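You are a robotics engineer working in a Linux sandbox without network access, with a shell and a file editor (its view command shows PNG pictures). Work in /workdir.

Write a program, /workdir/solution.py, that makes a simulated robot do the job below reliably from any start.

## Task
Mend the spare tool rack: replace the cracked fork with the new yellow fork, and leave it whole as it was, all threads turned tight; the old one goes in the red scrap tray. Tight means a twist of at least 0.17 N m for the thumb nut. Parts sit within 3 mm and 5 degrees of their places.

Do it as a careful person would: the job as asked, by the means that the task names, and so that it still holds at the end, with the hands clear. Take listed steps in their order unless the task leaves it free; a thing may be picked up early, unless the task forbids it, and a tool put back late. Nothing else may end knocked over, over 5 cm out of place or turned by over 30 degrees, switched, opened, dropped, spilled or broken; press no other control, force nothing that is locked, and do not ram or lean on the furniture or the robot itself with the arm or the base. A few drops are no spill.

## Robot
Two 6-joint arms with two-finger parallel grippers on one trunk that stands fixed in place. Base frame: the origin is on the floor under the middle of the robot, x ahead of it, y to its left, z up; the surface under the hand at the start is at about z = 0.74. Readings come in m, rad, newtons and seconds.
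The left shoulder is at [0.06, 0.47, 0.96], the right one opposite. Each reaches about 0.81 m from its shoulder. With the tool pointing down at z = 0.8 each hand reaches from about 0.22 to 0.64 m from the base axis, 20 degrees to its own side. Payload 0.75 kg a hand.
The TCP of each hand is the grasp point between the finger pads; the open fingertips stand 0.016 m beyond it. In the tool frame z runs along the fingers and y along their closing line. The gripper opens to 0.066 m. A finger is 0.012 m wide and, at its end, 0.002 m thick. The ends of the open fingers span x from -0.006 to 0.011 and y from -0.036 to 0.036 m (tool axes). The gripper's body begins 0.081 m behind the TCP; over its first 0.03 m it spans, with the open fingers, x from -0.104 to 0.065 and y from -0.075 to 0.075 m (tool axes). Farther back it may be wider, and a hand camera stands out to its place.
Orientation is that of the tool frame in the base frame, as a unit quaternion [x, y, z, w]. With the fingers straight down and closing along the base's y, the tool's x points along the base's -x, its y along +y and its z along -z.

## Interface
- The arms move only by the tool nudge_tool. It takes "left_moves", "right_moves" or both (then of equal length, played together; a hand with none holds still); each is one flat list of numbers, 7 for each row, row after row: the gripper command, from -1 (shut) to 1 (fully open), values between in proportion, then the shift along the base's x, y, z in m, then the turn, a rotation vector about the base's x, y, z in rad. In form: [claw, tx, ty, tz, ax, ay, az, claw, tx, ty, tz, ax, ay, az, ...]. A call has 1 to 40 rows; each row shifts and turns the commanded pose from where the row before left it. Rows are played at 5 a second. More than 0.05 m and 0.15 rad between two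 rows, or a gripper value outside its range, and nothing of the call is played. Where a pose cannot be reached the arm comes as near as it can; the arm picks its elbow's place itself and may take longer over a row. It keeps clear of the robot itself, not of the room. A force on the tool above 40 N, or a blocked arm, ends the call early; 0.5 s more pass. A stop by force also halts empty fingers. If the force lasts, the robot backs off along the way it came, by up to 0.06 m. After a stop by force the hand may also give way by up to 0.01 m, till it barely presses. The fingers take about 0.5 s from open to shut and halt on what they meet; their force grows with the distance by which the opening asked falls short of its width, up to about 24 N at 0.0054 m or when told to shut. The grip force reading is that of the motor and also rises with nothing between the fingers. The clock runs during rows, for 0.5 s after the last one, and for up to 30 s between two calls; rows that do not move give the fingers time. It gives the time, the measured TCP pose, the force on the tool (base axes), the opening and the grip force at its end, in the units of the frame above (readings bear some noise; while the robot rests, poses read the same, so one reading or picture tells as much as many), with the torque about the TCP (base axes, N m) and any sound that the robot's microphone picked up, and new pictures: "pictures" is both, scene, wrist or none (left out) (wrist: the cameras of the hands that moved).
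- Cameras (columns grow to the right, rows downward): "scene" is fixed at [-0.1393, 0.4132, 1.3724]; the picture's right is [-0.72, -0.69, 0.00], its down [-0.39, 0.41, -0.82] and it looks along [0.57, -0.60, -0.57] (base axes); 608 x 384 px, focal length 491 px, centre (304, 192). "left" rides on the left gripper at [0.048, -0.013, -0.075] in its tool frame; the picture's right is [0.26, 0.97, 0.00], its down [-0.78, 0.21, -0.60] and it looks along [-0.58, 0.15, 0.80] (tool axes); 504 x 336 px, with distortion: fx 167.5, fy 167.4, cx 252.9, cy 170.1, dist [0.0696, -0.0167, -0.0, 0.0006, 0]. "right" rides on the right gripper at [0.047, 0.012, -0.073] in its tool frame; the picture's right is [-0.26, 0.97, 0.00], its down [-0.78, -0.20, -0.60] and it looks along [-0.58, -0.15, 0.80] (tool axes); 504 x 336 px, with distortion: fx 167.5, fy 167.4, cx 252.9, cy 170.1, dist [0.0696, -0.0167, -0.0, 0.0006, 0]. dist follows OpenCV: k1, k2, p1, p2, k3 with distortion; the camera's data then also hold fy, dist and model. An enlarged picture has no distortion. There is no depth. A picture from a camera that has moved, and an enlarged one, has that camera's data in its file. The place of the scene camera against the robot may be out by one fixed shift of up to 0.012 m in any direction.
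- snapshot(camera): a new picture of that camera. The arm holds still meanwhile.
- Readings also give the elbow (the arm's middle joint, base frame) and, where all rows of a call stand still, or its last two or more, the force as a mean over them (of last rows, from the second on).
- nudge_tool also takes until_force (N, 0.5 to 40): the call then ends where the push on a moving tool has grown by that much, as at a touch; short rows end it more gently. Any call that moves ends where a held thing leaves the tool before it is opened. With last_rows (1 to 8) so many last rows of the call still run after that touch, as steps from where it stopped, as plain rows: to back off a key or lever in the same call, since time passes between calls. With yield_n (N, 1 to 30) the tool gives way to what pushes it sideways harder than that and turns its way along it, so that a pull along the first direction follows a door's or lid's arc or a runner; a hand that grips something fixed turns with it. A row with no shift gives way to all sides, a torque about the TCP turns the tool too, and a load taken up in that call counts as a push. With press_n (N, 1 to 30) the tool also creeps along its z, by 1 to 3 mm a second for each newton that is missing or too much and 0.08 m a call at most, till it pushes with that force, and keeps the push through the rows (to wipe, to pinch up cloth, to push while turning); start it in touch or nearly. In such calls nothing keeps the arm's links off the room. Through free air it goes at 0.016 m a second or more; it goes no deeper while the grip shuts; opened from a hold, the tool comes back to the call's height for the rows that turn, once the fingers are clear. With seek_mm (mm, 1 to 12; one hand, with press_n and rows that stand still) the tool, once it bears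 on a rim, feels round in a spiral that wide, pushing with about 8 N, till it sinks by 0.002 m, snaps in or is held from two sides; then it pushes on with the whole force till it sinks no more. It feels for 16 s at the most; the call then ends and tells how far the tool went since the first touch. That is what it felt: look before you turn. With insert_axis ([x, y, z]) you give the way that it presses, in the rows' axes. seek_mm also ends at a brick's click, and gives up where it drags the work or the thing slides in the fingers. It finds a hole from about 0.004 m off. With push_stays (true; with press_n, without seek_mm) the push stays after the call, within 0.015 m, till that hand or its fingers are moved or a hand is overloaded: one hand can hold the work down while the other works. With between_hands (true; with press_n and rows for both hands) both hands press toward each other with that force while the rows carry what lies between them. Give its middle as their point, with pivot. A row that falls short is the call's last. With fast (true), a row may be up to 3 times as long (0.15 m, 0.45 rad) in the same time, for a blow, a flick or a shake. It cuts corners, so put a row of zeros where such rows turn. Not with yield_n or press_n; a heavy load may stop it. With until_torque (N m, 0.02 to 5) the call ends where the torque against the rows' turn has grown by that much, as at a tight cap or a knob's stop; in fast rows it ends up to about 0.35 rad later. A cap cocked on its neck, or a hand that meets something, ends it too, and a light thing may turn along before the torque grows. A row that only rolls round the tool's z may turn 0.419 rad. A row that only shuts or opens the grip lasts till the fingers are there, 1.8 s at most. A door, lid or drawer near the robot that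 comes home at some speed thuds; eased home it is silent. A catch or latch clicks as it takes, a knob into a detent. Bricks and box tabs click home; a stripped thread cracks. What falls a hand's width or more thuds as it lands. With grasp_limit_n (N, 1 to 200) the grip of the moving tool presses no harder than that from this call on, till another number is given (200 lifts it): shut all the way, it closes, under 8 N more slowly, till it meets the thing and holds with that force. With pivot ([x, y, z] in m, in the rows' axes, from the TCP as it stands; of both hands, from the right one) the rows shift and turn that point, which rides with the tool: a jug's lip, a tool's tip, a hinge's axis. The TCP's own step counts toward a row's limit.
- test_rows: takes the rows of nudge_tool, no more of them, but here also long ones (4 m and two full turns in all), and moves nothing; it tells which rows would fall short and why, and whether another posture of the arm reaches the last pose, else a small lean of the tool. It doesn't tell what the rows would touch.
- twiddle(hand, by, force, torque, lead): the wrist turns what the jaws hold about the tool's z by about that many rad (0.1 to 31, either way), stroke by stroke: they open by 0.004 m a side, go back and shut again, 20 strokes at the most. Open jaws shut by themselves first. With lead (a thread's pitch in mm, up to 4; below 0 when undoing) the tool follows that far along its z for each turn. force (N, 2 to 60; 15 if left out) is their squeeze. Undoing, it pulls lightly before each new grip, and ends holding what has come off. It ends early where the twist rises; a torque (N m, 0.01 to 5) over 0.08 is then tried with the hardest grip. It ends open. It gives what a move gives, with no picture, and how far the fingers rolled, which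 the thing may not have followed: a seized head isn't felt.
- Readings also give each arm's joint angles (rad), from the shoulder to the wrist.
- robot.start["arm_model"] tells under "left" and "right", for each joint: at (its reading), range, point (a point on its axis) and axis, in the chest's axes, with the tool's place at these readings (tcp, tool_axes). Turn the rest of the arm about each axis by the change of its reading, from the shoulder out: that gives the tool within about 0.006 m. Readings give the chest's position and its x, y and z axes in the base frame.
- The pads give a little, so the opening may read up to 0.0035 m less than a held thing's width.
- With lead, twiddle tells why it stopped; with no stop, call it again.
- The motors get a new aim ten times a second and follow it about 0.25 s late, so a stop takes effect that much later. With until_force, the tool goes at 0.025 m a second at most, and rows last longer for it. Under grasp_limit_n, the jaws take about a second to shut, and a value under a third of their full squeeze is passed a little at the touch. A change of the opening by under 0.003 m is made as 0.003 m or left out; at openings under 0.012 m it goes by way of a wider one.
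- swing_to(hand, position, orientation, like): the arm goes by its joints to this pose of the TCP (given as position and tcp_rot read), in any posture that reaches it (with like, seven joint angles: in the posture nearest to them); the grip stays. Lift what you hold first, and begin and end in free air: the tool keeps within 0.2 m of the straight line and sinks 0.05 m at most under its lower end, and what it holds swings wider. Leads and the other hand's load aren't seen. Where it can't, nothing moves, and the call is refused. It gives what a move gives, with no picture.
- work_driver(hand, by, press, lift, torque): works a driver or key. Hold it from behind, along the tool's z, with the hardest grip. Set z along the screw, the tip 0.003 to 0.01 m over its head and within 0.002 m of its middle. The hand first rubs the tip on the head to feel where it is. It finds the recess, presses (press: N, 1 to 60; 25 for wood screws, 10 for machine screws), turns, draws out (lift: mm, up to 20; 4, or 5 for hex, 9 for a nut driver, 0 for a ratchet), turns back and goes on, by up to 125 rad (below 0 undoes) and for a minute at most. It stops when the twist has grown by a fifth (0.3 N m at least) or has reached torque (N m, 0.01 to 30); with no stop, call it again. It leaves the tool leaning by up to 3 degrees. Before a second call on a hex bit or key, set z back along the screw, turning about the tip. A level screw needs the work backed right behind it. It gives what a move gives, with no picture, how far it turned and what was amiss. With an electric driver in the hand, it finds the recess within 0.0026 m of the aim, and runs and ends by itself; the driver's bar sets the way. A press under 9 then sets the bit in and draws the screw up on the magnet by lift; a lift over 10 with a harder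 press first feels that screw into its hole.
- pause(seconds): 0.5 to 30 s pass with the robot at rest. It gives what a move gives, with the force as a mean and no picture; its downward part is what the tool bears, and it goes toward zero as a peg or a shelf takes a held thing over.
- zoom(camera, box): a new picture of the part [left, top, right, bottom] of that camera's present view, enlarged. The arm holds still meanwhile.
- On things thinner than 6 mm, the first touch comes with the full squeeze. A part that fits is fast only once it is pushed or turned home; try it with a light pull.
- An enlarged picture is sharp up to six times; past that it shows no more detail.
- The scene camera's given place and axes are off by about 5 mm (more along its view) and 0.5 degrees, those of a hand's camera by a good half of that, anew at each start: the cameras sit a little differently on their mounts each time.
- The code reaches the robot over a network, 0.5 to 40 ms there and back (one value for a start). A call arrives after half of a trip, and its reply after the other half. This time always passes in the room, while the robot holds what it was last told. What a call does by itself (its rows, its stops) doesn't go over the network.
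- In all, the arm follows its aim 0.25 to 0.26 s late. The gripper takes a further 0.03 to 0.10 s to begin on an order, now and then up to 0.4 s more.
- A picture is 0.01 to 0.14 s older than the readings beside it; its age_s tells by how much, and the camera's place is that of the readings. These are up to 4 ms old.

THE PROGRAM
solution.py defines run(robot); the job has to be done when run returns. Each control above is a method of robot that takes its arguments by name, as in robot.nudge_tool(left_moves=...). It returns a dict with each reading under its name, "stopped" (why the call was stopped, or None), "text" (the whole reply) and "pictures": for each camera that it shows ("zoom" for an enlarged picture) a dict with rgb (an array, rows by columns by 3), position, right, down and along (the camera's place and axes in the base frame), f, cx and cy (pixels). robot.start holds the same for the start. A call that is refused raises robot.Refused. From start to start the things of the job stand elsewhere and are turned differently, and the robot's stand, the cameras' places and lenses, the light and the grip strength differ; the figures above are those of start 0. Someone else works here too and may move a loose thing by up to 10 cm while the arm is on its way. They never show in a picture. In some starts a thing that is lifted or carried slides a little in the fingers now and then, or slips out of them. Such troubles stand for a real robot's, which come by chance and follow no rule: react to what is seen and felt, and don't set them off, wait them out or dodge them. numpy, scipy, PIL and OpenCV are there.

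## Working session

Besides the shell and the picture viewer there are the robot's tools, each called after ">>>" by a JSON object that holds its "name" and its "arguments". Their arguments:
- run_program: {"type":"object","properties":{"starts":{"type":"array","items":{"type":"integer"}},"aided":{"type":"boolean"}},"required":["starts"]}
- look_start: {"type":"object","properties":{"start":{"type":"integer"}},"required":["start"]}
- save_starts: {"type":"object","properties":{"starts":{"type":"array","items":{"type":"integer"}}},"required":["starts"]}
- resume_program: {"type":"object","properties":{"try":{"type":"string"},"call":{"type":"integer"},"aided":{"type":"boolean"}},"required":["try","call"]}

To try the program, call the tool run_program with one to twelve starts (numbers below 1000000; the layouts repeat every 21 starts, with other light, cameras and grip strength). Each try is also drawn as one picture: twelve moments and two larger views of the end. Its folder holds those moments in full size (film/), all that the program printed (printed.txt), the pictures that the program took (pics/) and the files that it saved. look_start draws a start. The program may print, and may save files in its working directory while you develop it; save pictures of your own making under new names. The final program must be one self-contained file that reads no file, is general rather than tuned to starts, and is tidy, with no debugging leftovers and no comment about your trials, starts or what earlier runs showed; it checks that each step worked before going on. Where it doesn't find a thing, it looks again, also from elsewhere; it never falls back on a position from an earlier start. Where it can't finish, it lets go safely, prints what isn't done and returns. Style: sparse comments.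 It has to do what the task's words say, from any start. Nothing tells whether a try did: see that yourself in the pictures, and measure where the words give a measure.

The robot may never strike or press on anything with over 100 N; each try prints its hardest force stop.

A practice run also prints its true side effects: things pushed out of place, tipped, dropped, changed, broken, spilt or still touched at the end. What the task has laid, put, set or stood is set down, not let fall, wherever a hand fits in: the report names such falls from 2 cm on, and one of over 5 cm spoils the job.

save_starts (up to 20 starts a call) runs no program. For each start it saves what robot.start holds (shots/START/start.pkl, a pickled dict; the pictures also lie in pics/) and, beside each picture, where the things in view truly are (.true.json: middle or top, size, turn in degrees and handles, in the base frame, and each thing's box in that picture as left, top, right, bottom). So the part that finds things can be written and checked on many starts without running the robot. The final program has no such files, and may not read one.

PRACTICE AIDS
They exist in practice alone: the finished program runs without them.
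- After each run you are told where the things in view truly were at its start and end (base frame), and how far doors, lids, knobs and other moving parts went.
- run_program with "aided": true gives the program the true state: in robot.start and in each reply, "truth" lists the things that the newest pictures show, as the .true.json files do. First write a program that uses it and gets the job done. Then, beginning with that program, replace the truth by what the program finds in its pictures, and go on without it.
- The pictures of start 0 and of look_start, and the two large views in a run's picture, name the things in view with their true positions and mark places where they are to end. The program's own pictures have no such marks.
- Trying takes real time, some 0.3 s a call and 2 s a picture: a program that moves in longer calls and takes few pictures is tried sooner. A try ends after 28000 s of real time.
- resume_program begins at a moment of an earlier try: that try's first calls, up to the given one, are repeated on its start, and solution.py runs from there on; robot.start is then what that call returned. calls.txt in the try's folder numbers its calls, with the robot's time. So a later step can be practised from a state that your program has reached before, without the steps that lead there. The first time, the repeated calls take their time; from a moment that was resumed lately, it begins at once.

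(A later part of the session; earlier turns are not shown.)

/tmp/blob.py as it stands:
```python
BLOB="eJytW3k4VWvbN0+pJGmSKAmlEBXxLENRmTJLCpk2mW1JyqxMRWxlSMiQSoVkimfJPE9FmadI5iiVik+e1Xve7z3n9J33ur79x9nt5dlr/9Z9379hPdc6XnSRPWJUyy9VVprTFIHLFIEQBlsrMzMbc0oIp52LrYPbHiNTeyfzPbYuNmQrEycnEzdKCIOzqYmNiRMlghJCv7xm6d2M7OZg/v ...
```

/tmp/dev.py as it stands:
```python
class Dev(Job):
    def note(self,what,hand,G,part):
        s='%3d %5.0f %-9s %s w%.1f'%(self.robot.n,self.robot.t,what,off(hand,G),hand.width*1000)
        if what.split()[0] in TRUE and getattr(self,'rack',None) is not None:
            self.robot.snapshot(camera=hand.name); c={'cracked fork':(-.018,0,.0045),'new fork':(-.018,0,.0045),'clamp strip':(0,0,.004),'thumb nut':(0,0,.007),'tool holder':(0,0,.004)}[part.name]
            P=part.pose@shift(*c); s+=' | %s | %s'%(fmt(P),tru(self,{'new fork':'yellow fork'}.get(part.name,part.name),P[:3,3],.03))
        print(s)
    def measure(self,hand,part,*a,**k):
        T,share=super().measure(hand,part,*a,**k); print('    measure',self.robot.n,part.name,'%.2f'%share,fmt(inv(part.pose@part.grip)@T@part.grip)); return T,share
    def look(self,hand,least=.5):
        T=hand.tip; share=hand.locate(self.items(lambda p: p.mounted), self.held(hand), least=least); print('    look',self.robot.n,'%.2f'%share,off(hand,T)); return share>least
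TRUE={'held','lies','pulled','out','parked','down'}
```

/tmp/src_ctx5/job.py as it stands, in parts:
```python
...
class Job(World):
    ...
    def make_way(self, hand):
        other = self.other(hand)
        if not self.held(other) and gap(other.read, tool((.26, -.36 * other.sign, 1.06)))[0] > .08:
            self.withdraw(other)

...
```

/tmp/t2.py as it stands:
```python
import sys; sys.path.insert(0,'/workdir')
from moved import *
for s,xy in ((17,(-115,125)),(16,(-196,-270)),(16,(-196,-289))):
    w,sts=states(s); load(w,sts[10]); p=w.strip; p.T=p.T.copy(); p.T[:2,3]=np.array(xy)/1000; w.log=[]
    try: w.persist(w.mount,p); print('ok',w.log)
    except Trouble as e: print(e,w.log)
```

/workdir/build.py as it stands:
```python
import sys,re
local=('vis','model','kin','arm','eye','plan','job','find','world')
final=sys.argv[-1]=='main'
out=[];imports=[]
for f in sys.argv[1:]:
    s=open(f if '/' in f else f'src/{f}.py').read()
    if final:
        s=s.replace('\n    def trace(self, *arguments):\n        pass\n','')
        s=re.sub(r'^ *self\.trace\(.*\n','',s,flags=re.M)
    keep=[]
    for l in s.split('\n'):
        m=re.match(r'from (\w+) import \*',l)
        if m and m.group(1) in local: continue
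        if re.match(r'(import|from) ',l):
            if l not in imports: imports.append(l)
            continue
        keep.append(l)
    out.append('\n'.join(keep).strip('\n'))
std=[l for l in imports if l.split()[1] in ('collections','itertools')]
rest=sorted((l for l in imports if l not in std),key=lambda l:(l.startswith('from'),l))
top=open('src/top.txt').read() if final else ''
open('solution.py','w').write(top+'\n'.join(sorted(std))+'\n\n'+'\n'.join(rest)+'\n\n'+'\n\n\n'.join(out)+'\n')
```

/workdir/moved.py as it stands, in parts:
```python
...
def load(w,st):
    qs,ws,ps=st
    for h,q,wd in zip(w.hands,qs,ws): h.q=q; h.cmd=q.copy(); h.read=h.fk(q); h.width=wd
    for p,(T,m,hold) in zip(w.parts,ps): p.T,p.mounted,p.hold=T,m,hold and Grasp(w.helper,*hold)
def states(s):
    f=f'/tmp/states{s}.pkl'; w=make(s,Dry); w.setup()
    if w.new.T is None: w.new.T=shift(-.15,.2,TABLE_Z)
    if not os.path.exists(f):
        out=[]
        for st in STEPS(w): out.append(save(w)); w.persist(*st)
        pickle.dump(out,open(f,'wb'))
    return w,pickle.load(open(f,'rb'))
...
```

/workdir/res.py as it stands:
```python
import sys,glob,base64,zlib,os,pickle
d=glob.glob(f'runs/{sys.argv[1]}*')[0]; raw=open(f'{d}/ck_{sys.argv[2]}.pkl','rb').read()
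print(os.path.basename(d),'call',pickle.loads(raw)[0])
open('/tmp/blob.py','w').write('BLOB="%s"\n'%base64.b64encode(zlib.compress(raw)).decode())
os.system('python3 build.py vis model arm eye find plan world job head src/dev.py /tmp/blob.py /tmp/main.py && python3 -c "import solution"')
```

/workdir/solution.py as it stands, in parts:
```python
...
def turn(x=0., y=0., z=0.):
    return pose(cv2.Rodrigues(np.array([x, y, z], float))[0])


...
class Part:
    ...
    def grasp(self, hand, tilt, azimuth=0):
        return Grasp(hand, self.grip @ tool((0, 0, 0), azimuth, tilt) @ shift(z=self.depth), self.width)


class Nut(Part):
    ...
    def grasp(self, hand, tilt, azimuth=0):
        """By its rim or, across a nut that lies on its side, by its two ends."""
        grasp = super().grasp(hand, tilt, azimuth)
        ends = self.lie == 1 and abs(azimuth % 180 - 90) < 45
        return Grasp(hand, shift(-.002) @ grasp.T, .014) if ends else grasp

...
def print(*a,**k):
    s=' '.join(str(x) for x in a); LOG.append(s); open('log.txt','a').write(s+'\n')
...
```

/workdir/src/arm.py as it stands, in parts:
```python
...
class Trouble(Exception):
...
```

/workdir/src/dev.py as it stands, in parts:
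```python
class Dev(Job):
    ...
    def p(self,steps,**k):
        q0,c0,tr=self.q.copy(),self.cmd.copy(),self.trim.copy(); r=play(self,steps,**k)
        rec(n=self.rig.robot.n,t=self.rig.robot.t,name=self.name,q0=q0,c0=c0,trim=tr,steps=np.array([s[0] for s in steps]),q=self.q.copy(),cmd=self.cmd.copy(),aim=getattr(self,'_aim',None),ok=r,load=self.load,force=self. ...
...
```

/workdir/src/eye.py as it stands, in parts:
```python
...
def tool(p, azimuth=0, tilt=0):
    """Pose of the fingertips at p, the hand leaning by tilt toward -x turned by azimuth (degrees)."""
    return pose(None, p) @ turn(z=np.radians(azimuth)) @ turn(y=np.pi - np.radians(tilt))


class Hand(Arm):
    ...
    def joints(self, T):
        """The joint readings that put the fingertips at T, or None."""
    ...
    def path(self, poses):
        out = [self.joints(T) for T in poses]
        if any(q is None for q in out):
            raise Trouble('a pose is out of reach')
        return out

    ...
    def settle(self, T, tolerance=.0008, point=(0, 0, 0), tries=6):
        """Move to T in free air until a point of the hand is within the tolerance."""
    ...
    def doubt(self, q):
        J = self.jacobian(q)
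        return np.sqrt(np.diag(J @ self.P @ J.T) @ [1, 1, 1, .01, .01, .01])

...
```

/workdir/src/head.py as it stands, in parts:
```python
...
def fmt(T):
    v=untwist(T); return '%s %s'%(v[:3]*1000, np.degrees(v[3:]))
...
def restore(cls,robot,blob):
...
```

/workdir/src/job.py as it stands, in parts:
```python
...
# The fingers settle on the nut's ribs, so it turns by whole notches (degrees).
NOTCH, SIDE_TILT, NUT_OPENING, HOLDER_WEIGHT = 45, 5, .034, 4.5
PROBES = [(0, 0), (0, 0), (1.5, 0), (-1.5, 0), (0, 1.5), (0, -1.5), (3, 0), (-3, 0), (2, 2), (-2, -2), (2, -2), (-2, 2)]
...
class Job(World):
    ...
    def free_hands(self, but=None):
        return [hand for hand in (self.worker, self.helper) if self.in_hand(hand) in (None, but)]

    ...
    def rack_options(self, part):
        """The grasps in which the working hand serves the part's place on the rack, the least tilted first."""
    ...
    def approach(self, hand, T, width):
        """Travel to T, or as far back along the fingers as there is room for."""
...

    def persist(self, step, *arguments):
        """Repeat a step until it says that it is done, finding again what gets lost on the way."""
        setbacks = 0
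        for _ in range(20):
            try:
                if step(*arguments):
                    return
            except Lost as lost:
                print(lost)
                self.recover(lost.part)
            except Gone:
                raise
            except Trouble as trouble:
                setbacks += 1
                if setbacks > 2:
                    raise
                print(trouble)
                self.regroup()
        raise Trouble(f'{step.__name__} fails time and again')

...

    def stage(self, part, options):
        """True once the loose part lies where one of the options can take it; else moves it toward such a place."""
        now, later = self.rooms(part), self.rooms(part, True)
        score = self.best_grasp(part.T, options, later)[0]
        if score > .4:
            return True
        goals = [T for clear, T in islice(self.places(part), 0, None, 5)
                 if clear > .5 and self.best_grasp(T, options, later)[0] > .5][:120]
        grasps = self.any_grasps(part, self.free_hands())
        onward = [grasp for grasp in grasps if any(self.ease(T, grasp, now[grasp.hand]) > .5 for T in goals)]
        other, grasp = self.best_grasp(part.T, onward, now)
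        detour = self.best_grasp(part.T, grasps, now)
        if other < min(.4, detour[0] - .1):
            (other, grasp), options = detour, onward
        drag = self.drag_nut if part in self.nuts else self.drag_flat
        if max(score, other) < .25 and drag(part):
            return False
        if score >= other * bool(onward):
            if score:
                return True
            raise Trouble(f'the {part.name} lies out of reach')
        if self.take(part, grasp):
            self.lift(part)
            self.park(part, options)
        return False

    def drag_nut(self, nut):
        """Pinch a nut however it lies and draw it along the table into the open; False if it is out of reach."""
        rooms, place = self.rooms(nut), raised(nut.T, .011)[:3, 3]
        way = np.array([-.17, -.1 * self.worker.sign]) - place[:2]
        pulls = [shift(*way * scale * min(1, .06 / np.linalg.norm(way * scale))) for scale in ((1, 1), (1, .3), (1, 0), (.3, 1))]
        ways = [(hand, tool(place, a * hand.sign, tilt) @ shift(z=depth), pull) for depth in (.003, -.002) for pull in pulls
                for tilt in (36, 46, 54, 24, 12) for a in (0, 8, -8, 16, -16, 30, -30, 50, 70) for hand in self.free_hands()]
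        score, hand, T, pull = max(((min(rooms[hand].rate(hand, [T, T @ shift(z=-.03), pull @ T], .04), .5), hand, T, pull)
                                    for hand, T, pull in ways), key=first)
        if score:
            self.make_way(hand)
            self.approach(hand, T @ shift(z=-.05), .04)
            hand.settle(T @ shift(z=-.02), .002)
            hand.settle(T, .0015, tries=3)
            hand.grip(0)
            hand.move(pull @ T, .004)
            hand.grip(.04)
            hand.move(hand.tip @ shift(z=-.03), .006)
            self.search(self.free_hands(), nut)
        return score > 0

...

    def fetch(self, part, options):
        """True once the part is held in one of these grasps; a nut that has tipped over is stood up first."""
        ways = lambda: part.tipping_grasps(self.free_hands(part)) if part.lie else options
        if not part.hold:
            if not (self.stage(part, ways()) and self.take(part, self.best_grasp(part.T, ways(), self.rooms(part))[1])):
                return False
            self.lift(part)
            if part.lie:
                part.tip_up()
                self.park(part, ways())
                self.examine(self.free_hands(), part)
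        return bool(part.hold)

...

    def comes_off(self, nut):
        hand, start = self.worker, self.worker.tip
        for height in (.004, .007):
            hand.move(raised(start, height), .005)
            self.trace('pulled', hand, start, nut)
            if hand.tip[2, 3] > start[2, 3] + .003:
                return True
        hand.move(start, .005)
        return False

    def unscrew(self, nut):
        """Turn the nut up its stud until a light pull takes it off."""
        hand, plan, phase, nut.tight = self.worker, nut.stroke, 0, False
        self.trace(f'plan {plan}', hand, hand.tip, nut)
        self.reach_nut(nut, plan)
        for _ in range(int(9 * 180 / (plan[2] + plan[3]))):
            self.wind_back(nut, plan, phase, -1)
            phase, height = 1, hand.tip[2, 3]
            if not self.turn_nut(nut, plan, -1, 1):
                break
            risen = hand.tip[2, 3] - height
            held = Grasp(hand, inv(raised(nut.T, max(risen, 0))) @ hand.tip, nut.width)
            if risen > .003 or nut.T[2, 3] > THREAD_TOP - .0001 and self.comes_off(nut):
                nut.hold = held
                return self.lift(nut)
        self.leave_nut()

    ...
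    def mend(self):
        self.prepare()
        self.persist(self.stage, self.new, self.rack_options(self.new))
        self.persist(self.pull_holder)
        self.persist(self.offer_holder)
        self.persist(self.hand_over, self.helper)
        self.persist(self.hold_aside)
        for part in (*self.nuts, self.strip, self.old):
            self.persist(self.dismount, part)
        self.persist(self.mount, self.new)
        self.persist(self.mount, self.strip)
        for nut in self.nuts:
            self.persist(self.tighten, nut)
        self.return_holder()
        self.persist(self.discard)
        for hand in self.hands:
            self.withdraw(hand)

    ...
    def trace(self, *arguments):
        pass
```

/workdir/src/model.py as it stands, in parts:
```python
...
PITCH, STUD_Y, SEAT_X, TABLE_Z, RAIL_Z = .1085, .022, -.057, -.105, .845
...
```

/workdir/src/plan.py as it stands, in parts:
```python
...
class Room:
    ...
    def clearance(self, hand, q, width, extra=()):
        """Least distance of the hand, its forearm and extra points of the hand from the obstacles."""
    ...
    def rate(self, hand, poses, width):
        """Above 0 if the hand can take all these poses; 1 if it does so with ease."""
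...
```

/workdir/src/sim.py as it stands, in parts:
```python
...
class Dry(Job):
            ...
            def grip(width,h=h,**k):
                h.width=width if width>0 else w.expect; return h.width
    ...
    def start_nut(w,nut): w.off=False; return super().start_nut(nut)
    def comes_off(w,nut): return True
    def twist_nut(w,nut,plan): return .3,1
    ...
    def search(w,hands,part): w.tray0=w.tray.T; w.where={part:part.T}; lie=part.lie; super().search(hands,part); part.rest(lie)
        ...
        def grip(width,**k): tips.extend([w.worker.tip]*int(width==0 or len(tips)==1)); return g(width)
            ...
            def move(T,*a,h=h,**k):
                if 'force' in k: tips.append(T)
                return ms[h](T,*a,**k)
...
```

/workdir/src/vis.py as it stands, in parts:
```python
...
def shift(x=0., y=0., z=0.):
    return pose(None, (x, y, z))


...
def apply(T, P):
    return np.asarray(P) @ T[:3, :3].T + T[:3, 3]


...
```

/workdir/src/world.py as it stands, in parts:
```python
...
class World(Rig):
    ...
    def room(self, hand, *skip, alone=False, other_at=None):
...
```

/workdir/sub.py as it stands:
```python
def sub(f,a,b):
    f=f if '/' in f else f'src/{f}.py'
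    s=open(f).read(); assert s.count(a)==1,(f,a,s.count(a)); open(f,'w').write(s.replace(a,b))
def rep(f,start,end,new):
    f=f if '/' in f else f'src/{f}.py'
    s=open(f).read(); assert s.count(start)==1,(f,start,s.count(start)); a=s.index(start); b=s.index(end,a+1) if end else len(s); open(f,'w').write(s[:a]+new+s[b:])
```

```bash
cd /workdir && python3 - <<'E'
import pickle,numpy as np
np.set_printoptions(precision=1,suppress=True,linewidth=170)
f=open('runs/052_start143/servo.pkl','rb')
while True:
    try: r=pickle.load(f)
    except EOFError: break
    if 'tip' in r and (548<r['n']<560 or 570<r['n']<582): print(r['n'],r['tip'][:3,3]*1000,'z',r['tip'][:3,2].round(2),'F',r['force'],'w%.1f'%(r['width']*1000),r['aim'] and r['aim'][1])
E
grep -l "drag" runs/*/log.txt; grep -c "drag_fork" runs/050_start143/solution.py
```

```text
549 [ -77.  -166.5  -60.2] z [ 0.1  0.7 -0.7] F [-3.9 -1.8  3.5] w2.0 None
551 [ -73.6 -149.1  -87.6] z [ 0.1  0.7 -0.7] F [-5.5 -3.9  5.9] w2.0 {'learn': 0, 'slack': 0.001}
552 [ -73.  -150.2  -87.7] z [ 0.1  0.7 -0.7] F [ 7.4  3.1 -8.5] w2.0 {'learn': 0.35, 'slack': 0.001}
553 [ -74.4 -150.8  -88.1] z [ 0.1  0.7 -0.7] F [ 2.6  0.6 -1.9] w2.0 {'learn': 0.35, 'slack': 0.001}
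554 [ -69.7 -147.4  -93. ] z [ 0.1  0.7 -0.7] F [-4.9 -1.5 14.5] w2.0 {'force': (0, 0, -3)}
555 [ -97.4 -175.1  -99.3] z [ 0.1  0.7 -0.7] F [ 7.5  4.9 -6.2] w2.0 {'force': (0, 0, -3)}
556 [ -97.  -173.9  -69.9] z [ 0.1  0.7 -0.7] F [ 6.7  1.  -9.7] w2.0 {}
558 [ -75.1 -151.1  115.6] z [-0. -0. -1.] F [-10.   -7.7  -2.7] w2.0 {}
559 [ -74.7 -151.5  115.6] z [-0. -0. -1.] F [0.7 0.5 0.9] w65.6 None
571 [ -75.4 -163.8  -60.3] z [ 0.1  0.7 -0.7] F [-8.  -1.6  4.7] w3.4 None
573 [ -71.8 -147.6  -86.8] z [ 0.1  0.7 -0.7] F [-5.8 -4.2  6.2] w3.4 {'learn': 0, 'slack': 0.001}
574 [ -73.  -148.1  -87.6] z [ 0.1  0.7 -0.7] F [ 5.7  2.  -2.8] w3.4 {'learn': 0.35, 'slack': 0.001}
575 [ -67.  -146.1  -93.1] z [ 0.1  0.7 -0.7] F [-4.8 -1.1 15.1] w3.4 {'force': (0, 0, -3)}
576 [-101.  -147.2  -94. ] z [ 0.1  0.7 -0.7] F [ 7.2  0.5 -0.2] w2.4 {'force': (0, 0, -3)}
577 [-100.2 -146.6  -65. ] z [ 0.1  0.7 -0.7] F [ 7.5  1.5 -9.7] w3.4 {}
580 [ -73.6 -148.7  116.3] z [-0. -0. -1.] F [-9.9 -7.  -3.3] w3.4 {}
581 [ -73.8 -149.1  116.5] z [-0. -0. -1.] F [-2.8 -2.8 -2.6] w65.6 None
runs/052_start143/log.txt
2
```

```bash
cd /workdir && python3 - <<'E'
import sys; sys.path.insert(0,'.')
from sub import *
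J='src/job.py'
sub(J,'''        drag = self.drag_nut if part in self.nuts else self.drag_flat
        if max(score, other) < .25 and drag(part):
''','''        if max(score, other) < .25 and self.drag(part):
''')
s=open(J).read(); a=s.index('    def drag_nut'); b=s.index('    def fetch')
new='''    def catches(self, part):
        """Where a part can be pinched or hooked: the spot, the line to close along if it matters, and the opening."""
        if part in self.nuts:
            return [((0, 0, .011), None, .04)]
        if part is self.strip:
            return [((0, y, .006), part.T[:3, 0], .04) for y in (0, -.022, .022)]
        arms = [((x, y, .006), part.T[:3, 1], .03) for x in (-.06, -.09) for y in (-.026, .026)]
        return arms + [((SEAT_X, 0, .006), None, HOOK)]

    def drag(self, part):
        """Draw a part along the table into the open; False if it is out of reach."""
        rooms, best = self.rooms(part), (0.,)
        for (spot, line, opening), depth, tilt, a, hand in product(self.catches(part), (.003, -.002), (36, 46, 54, 24, 12),
                                                                   (0, 8, -8, 16, -16, 30, -30, 50, 70), self.free_hands()):
            T = tool(apply(part.T, spot), a * hand.sign, tilt) @ shift(z=depth)
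            if best[0] >= .5 or line is not None and abs(line @ T[:3, 1]) < .75:
                continue
            score = rooms[hand].rate(hand, [T, T @ shift(z=-.03)], opening)
            for way in (np.array([-.17, -.1 * self.worker.sign]) - T[:2, 3]) * ((1, 1), (1, .3), (1, 0), (.3, 1)):
                length = np.linalg.norm(way)
                if score > best[0] and length > .02 and (opening > HOOK or part.T[:2, 0] @ way > -.6 * length):
                    end = shift(*way * min(1, .06 / length)) @ T
                    best = max(best, (min(score, rooms[hand].rate(hand, [end], opening)), hand, T, end, opening), key=first)
        if not best[0]:
            return False
        _, hand, T, end, opening = best
        self.make_way(hand)
        self.approach(hand, T @ shift(z=-.05), opening)
        hand.settle(T @ shift(z=-.02), .002)
        hand.settle(T, .0015, tries=3)
        hand.grip(0)
        hand.move(end, .004)
        hand.grip(opening)
        hand.move(hand.tip @ shift(z=-.03), .006)
        part.T = shift(*(end - T)[:2, 3]) @ part.T
        self.search(self.free_hands(), part)
        return True

'''
open(J,'w').write(s[:a]+new+s[b:])
sub(J,"NOTCH, SIDE_TILT, NUT_OPENING, HOLDER_WEIGHT = 45, 5, .034, 4.5","NOTCH, SIDE_TILT = 45, 5\nNUT_OPENING, HOOK, HOLDER_WEIGHT = .034, .003, 4.5")
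s=open('src/sim.py').read(); a=s.index('    def drag_nut'); b=s.index('    def persist')
open('src/sim.py','w').write(s[:a]+'''    def drag(w,part):
        w.expect=.02; ok=super().drag(part); w.log.append('drag %s (%d,%d)'%(ok,*part.T[:2,3]*1000)); return ok
'''+s[b:])
E
export OMP_NUM_THREADS=1; timeout 280 python3 /tmp/t2.py & timeout 550 python3 moved.py first 8 0 17 16 5 1 6 2>&1 | cut -c1-600; wait
```

```text
ok ['drag True (-129,66)', 'r:clamp', '(-145,-180)', 'r:clamp']
ok ['drag True (-191,-210)', 'l:clamp']
ok ['drag True (-191,-229)', 'l:clamp']
0 first from (-110,87,-36) staged 6 bad 0 cpu 97
17 first from (-141,168,-42) staged 8 bad 0 cpu 154
the new fork lies out of reach
the new fork lies out of reach
the new fork lies out of reach
16 first from (-161,-72,-100) staged 3 bad 3 cpu 149 (-105,-34) the new fork lies out of reach ['drag False (-105,-34)'] (-128,5) the new fork lies out of reach ['drag False (-128,5)'] (-114,-2) the new fork lies out of reach ['drag False (-114,-2)']
```

```bash
cd /workdir && cat > /tmp/t3.py <<'E'
import sys; sys.path.insert(0,'/workdir')
from moved import *
for xy in ((-105,-34),(-128,5),(-114,-2)):
  for k in (0,9):
    w,sts=states(16); load(w,sts[0]); T=w.new.T.copy(); load(w,sts[k]); p=w.new; T[:2,3]=np.array(xy)/1000; p.T=T; w.log=[]
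    if k==0:
        h=w.worker; room=w.rooms(p)[h]
        for spot,line,op in w.catches(p):
            print(np.round(apply(p.T,spot)*1000),[max((round(float(room.clearance(h,q,op))*1000),t,a) for t in range(0,60,6) for a in range(-180,180,10) for q in [h.joints(tool(apply(p.T,spot),a,t))] if q is not None and (line is None or abs(line@tool((0,0,0),a,t)[:3,1])>.75))])
        continue
    try: w.persist(w.mount,p); print('ok',w.log)
    except Trouble as e: print(e,w.log)
E
OMP_NUM_THREADS=1 timeout 500 python3 /tmp/t3.py
```

```text
[-120.   30.  -99.] [(6, 54, 60)]
[-69.  21. -99.] [(-2, 54, 40)]
[-115.   59.  -99.] [(-2, 54, 60)]
[-64.  50. -99.] [(-7, 54, 40)]
[-95.  22. -99.] [(6, 54, 50)]
ok ['l:new', '(-138,-56)', 'l:new']
[-143.   69.  -99.] [(-2, 18, 110)]
[-92.  60. -99.] [(2, 54, 60)]
[-138.   98.  -99.] [(-8, 30, 110)]
[-87.  89. -99.] [(-3, 6, 40)]
[-118.   61.  -99.] [(-2, 0, 170)]
ok ['l:new', '(-158,-36)', 'l:new', '(-158,-56)', 'l:new']
[-129.   62.  -99.] [(-2, 18, 100)]
[-78.  53. -99.] [(1, 54, 50)]
[-124.   91.  -99.] [(-2, 24, 100)]
[-73.  82. -99.] [(-2, 54, 50)]
[-104.   54.  -99.] [(6, 54, 60)]
ok ['drag False (-114,-2)', 'l:new', '(-191,-76)', 'l:new', '(-158,-56)', 'l:new']
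```

```bash
cd /workdir && python3 - <<'E'
import sys; sys.path.insert(0,'.')
from sub import *
J='src/job.py'
sub(J,'''    def stage(self, part, options):''','''    def stage(self, part, options, needed=True):''')
sub(J,'''            if score:
                return True
            raise Trouble(f'the {part.name} lies out of reach')''','''            if score or not needed:
                return True
            raise Trouble(f'the {part.name} lies out of reach')''')
sub(J,'''        self.persist(self.stage, self.new, self.rack_options(self.new))
''','''        self.persist(self.stage, self.new, self.rack_options(self.new), False)
''')
E
cat > /tmp/main.py <<'E'
def main(robot):
    w=restore(Dev,robot,BLOB)
    for k in range(3):
        print('drag',w.drag(w.strip),fmt(w.strip.T))
    print('DONE',w.robot.n,w.robot.t)
E
python3 res.py 050_start143 524_mount_clamp; ls runs/050_start143 | grep stage
```

```text
050_start143 call 524
ck_69_stage_new.pkl
```

>>> {"name": "resume_program", "arguments": {"try": "050_start143", "call": 524, "aided": true}}

```text
start 143: the program ran to its end; ended at 1280 s after 64 calls; force stops 0; side effects: spare holder is still touched; picture: runs/053_start143/film.png
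truly, at the start (base frame, m): yellow fork middle [0.447, 0.061, 0.849], turned 90.0 degrees; clamp strip middle [0.465, 0.061, 0.858], turned -90.0 degrees; spare tool holder middle [0.408, 0.061, 0.849], turned -90.0 degrees; yellow fork middle [0.31, 0.134, 0.744], turned 48.0 degrees; clamp strip middle [0.465, -0.047, 0.858], turned -90.0 degrees; spare tool holder middle [0.408, -0.047, 0.849], turned -90.0 degrees; yellow fork middle [0.447, -0.156, 0.849], turned 90.0 degrees; clamp strip middle [0.465, -0.156, 0.858], turned -90.0 degrees; spare tool holder middle [0.408, -0.156, 0.849], turned -90.0 degrees; thumb nut middle [0.465, 0.084, 0.869], turned -90.0 degrees; thumb nut middle [0.465, 0.04, 0.869], turned -90.0 degrees; thumb nut middle [0.465, -0.025, 0.869], turned -90.0 degrees; thumb nut middle [0.465, -0.069, 0.869], turned -90.0 degrees; thumb nut middle [0.465, -0.133, 0.869], turned -90.0 degrees; thumb nut middle [0.465, -0.177, 0.869], turned -90.0 degrees; cracked fork middle [0.447, -0.047, 0.849], turned 90.0 degrees
truly, at the end (base frame, m): yellow fork middle [0.447, 0.061, 0.849], turned 90.0 degrees; clamp strip middle [0.465, 0.061, 0.858], turned -90.0 degrees; spare tool holder middle [0.408, 0.061, 0.849], turned -90.0 degrees; yellow fork middle [0.447, -0.046, 0.849], turned 90.0 degrees; clamp strip middle [0.346, -0.146, 0.744], turned 31.0 degrees; spare tool holder middle [0.296, 0.236, 0.869], turned -103.0 degrees; yellow fork middle [0.447, -0.156, 0.849], turned 90.0 degrees; clamp strip middle [0.465, -0.156, 0.858], turned -90.0 degrees; spare tool holder middle [0.408, -0.156, 0.849], turned -90.0 degrees; thumb nut middle [0.465, 0.084, 0.869], turned -90.0 degrees; thumb nut middle [0.465, 0.04, 0.869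], turned -90.0 degrees; thumb nut middle [0.302, -0.123, 0.747], turned -64.0 degrees; thumb nut middle [0.262, -0.126, 0.747], turned 87.0 degrees; thumb nut middle [0.465, -0.133, 0.869], turned -90.0 degrees; thumb nut middle [0.465, -0.177, 0.869], turned -90.0 degrees; cracked fork middle [0.35, -0.326, 0.748], turned -91.0 degrees
DONE 588 1279.8 | cpu 17
```

```bash
cd /workdir && cut -c1-200 runs/053_start143/log.txt | grep -v "^[0-9].*spot"; cat > /tmp/main.py <<'E'
def main(robot):
    w=restore(Dev,robot,BLOB); full=w.catches
    for pick in (slice(4,5),slice(0,4),slice(4,5)):
        w.catches=lambda p:full(p)[pick]
        print('before',fmt(w.new.T)); print('drag',pick,w.drag(w.new),fmt(w.new.T))
    print('DONE',w.robot.n,w.robot.t)
E
python3 res.py 050_start143 69_stage_new
```

```text
    spot 544 clamp strip [ -76.3 -151.9 -105. ] [  0.    0.  100.2]
    spot 548 clamp strip [ -76.3 -154.2 -105. ] [ 0.  0. 95.]
drag True [ -76.3 -154.2 -105. ] [ 0.  0. 95.]
    spot 563 clamp strip [-103.3  -98.9 -105. ] [  0.   0. 100.]
    spot 567 clamp strip [-103.  -99. -105.] [ 0.   0.  99.9]
drag True [-103.  -99. -105.] [ 0.   0.  99.9]
    spot 584 clamp strip [-120.6  -98.8 -105. ] [  0.    0.  120.2]
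    spot 588 clamp strip [-121.   -98.3 -105. ] [  0.    0.  124.6]
drag True [-121.   -98.3 -105. ] [  0.    0.  124.6]
DONE 588 1279.8
050_start143 call 69
```

>>> {"name": "resume_program", "arguments": {"try": "050_start143", "call": 69, "aided": true}}

```text
start 143: the program ran to its end; ended at 284 s after 63 calls; force stops 0; side effects: none; picture: runs/054_start143/film.png
truly, at the start (base frame, m): yellow fork middle [0.447, 0.061, 0.849], turned 90.0 degrees; clamp strip middle [0.465, 0.061, 0.858], turned -90.0 degrees; spare tool holder middle [0.408, 0.061, 0.849], turned -90.0 degrees; yellow fork middle [0.31, 0.134, 0.744], turned 48.0 degrees; clamp strip middle [0.465, -0.047, 0.858], turned -90.0 degrees; spare tool holder middle [0.408, -0.047, 0.849], turned -90.0 degrees; yellow fork middle [0.447, -0.156, 0.849], turned 90.0 degrees; clamp strip middle [0.465, -0.156, 0.858], turned -90.0 degrees; spare tool holder middle [0.408, -0.156, 0.849], turned -90.0 degrees; thumb nut middle [0.465, 0.084, 0.869], turned -90.0 degrees; thumb nut middle [0.465, 0.04, 0.869], turned -90.0 degrees; thumb nut middle [0.465, -0.025, 0.869], turned -90.0 degrees; thumb nut middle [0.465, -0.069, 0.869], turned -90.0 degrees; thumb nut middle [0.465, -0.133, 0.869], turned -90.0 degrees; thumb nut middle [0.465, -0.177, 0.869], turned -90.0 degrees; cracked fork middle [0.447, -0.047, 0.849], turned 90.0 degrees
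truly, at the end (base frame, m): yellow fork middle [0.447, 0.061, 0.849], turned 90.0 degrees; clamp strip middle [0.465, 0.061, 0.858], turned -90.0 degrees; spare tool holder middle [0.408, 0.061, 0.849], turned -90.0 degrees; yellow fork middle [0.33, 0.007, 0.744], turned 106.0 degrees; clamp strip middle [0.465, -0.047, 0.858], turned -90.0 degrees; spare tool holder middle [0.408, -0.047, 0.849], turned -90.0 degrees; yellow fork middle [0.447, -0.156, 0.849], turned 90.0 degrees; clamp strip middle [0.465, -0.156, 0.858], turned -90.0 degrees; spare tool holder middle [0.408, -0.156, 0.849], turned -90.0 degrees; thumb nut middle [0.465, 0.084, 0.869], turned -90.0 degrees; thumb nut middle [0.465, 0.04, 0.869], turned -90.0 degrees; thumb nut middle [0.465, -0.025, 0.869], turned -90.0 degrees; thumb nut middle [0.465, -0.069, 0.869], turned -90.0 degrees; thumb nut middle [0.465, -0.133, 0.869], turned -90.0 degrees; thumb nut middle [0.465, -0.177, 0.869], turned -90.0 degrees; cracked fork middle [0.447, -0.047, 0.849], turned 90.0 degrees
DONE 132 283.9 | cpu 9
```

```bash
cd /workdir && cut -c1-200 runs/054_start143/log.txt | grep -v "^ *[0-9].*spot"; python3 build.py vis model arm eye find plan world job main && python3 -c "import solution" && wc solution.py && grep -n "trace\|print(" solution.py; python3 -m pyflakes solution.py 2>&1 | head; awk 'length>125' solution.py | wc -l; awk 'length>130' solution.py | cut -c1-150
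```

```text
before [-143.3  166.9 -105. ] [  0.    0.  -42.7]
    spot 87 new fork [-130.   136.9 -105. ] [  0.    0.  -14.8]
    spot 91 new fork [-130.2  137.2 -105. ] [  0.   0. -15.]
drag slice(4, 5, None) True [-130.2  137.2 -105. ] [  0.   0. -15.]
before [-130.2  137.2 -105. ] [  0.   0. -15.]
    spot 105 new fork [-118.9   92.9 -105. ] [ 0.   0.  -0.1]
    spot 109 new fork [-118.5   92.6 -105. ] [ 0.   0.  -0.5]
drag slice(0, 4, None) True [-118.5   92.6 -105. ] [ 0.   0.  -0.5]
before [-118.5   92.6 -105. ] [ 0.   0.  -0.5]
    spot 126 new fork [-118.5   57.7 -105. ] [ 0.   0.  16.1]
    spot 132 new fork [-117.9   57.1 -105. ] [ 0.   0.  15.9]
drag slice(4, 5, None) True [-117.9   57.1 -105. ] [ 0.   0.  15.9]
DONE 132 283.9
 2080 12653 99589 solution.py
466:                print(f'{self.name} hand: {reply["stopped"]}')
1376:                print(lost)
1384:                print(trouble)
2062:                print(trouble)
2078:        print(f'Giving up: {trouble}')
2080:    print('Not done: ' + '; '.join(job.undone()) if job.undone() else 'The rack is mended.')
python3.13: No module named pyflakes
9
        for reaches in [(10, 5, 3)] * int(guess is not None or self.doubt(self.q) < .003) + [(30, 20, 12, 6, 3), (50, 36, 24, 16, 10, 6, 3)]:
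        return shift(*nut.home[:2, 3], z) @ nut.grasp(self.worker, tilt, azimuth + phase * swing).T @ turn(z=-np.radians(phase * roll))
```

```bash
cd /workdir && python3 - <<'E'
import sys; sys.path.insert(0,'.')
from sub import *
sub('src/eye.py','''        for reaches in [(10, 5, 3)] * int(guess is not None or self.doubt(self.q) < .003) + [(30, 20, 12, 6, 3), (50, 36, 24, 16, 10, 6, 3)]:
''','''        sure = guess is not None or self.doubt(self.q) < .003
        for reaches in [(10, 5, 3)] * int(sure) + [(30, 20, 12, 6, 3), (50, 36, 24, 16, 10, 6, 3)]:
''')
sub('src/job.py','''        return shift(*nut.home[:2, 3], z) @ nut.grasp(self.worker, tilt, azimuth + phase * swing).T @ turn(z=-np.radians(phase * roll))
''','''        grasp = nut.grasp(self.worker, tilt, azimuth + phase * swing)
        return shift(*nut.home[:2, 3], z) @ grasp.T @ turn(z=-np.radians(phase * roll))
''')
E
python3 build.py vis model arm eye find plan world job main; cat > lint.py <<'E'
import ast,re,collections,builtins
src=open('solution.py').read(); t=ast.parse(src)
loads=collections.Counter([n.id for n in ast.walk(t) if isinstance(n,ast.Name) and isinstance(n.ctx,ast.Load)]+[n.attr for n in ast.walk(t) if isinstance(n,ast.Attribute) and isinstance(n.ctx,ast.Load)])
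for n in ast.walk(t):
    if isinstance(n,(ast.FunctionDef,ast.ClassDef)) and not loads[n.name] and not n.name.startswith('__'): print('unused def',n.name)
    if isinstance(n,ast.Attribute) and isinstance(n.ctx,ast.Store) and not loads[n.attr]: print('unused attr',n.attr)
    if isinstance(n,ast.alias) and not loads[n.asname or n.name]: print('unused import',n.name)
    if isinstance(n,ast.FunctionDef):
        L={m.id for m in ast.walk(n) if isinstance(m,ast.Name) and isinstance(m.ctx,ast.Load)}
        for m in ast.walk(n):
            if isinstance(m,ast.Name) and isinstance(m.ctx,ast.Store) and m.id not in L and m.id!='_': print('unused local',n.name,m.id)
            if isinstance(m,ast.arg) and m.arg not in L and m.arg!='self': print('unused arg',n.name,m.arg)
for n in t.body:
    if isinstance(n,ast.Assign):
        for m in ast.walk(n):
            if isinstance(m,ast.Name) and isinstance(m.ctx,ast.Store) and not loads[m.id]: print('unused const',m.id)
stores={n.id for n in ast.walk(t) if isinstance(n,ast.Name) and isinstance(n.ctx,ast.Store)}|{n.arg for n in ast.walk(t) if isinstance(n,ast.arg)}|{n.name for n in ast.walk(t) if isinstance(n,(ast.FunctionDef,ast.ClassDef,ast.ExceptHandler))}|{n.asname or n.name for n in ast.walk(t) if isinstance(n,ast.alias)}
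print('undefined',{n.id for n in ast.walk(t) if isinstance(n,ast.Name)}-stores-set(dir(builtins)))
E
python3 lint.py; head -22 solution.py; export OMP_NUM_THREADS=1; (timeout 560 python3 src/sim.py 0 16 17 7 5 2>&1 | cut -c1-200 > /tmp/d1.txt &); timeout 560 python3 src/sim.py 1 6 15 9 3 2>&1 | cut -c1-200; sleep 20; cat /tmp/d1.txt
```

```text
unused def run
unused arg comes_off nut
undefined set()
"""Replaces the cracked fork of the tool rack.

One hand holds the tool holder aside while the other undoes the thumb nuts, swaps the forks and clamps the new one.
Both hands learn where they truly are by fitting a model of the rack to their cameras' pictures.
"""
from collections import namedtuple
from itertools import cycle, islice, product

import cv2
import numpy as np
from scipy.ndimage import map_coordinates
from scipy.spatial import ConvexHull
from scipy.spatial.transform import Rotation as Rot

MM = 0.001
UNKNOWN, YELLOW, ORANGE, BRASS, DARK, WHITE, STEEL, TABLE, FINGER, RED, BORE = range(11)
# Look of each material: yellowness, log brightness, redness, and how far that brightness can be trusted.
LOOKS = np.array([[.2, 0, 0, 0], [1.05, .5, 0, .7], [.95, .2, 0, .6], [1., -.1, 0, .5], [.05, -.9, 0, 1], [0, .5, 0, .8],
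                  [.2, -.1, 0, .4], [.35, 0, 0, .8], [.05, -1.4, 0, 1], [.55, 0, .6, .5], [.05, -1.6, 0, 1]])


def pose(R=None, p=(0, 0, 0)):
1 left ok cpu 29 worst 16.1 tighten thumb nut meet(-170,-90) L0.54 q4 0.9 aside(-170,-400) L0.29 (-185,79) (-185,139) l:clamp (-165,19) l:cracked (-202,-80) l:new l:clamp l:thumb l:thumb meet(-170,-90
6 right ok cpu 40 worst 14.7 dismount thumb nut l:new (-127,59) meet(-170,89) L0.53 q4 0.9 aside(-169,279) L0.37 (-185,-80) (-185,-20) r:clamp (-165,-140) r:cracked (-59,-283) r:new r:clamp r:thumb r:
15 left ok cpu 50 worst 10.7 stage new fork l:new (-182,19) meet(-200,-29) L0.53 q4 0.9 aside(-170,-400) L0.27 (-185,99) (-165,159) l:clamp (-165,219) l:cracked (-202,-80) l:new l:clamp l:thumb l:thum
9 right ok cpu 26 worst 16.7 mount new fork l:new (-129,-92) meet(-199,0) L0.53 q4 0.9 aside(-170,279) L0.34 (-165,0) (-165,-160) r:clamp (-185,59) r:cracked (-59,-283) r:new r:clamp r:thumb r:thumb m
3 right ok cpu 21 worst 10.0 mount new fork meet(-170,0) L0.52 q4 0.9 aside(-170,279) L0.30 (-165,-140) (-165,-80) r:clamp (-165,0) r:cracked (-59,-283) r:new r:clamp r:thumb r:thumb meet(-170,0) L0.5
```

```bash
cd /workdir && sleep 45; cat /tmp/d1.txt | cut -c1-100; python3 - <<'E'
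import sys; sys.path.insert(0,'.')
from sub import *
sub('src/job.py','def comes_off(self, nut):','def comes_off(self):')
sub('src/job.py',"            self.trace('pulled', hand, start, nut)\n","")
sub('src/job.py','self.comes_off(nut)','self.comes_off()')
sub('src/sim.py','def comes_off(w,nut)','def comes_off(w)')
E
python3 build.py vis model arm eye find plan world job main; python3 lint.py; pgrep -fa sim.py; cp solution.py final_v1.py
```

```text
0 right ok cpu 39 worst 15.5 tighten thumb nut l:new (-127,-20) meet(-170,0) L0.52 q4 0.9 aside(-170
16 left ok cpu 56 worst 4.8 stage new fork l:new (-178,-76) meet(-199,-240) L0.56 q4 0.9 aside(-200,
17 right ok cpu 36 worst 15.0 mount new fork l:new (-136,-64) meet(-170,29) L0.54 q4 0.9 aside(-170,
7 right ok cpu 32 worst 6.1 mount new fork l:new (-193,24) meet(-199,0) L0.53 q4 0.9 aside(-170,279)
5 left ok cpu 47 worst 16.7 tighten thumb nut meet(-170,-120) L0.54 q4 0.9 aside(-170,-400) L0.33 (-
unused def run
undefined set()
```

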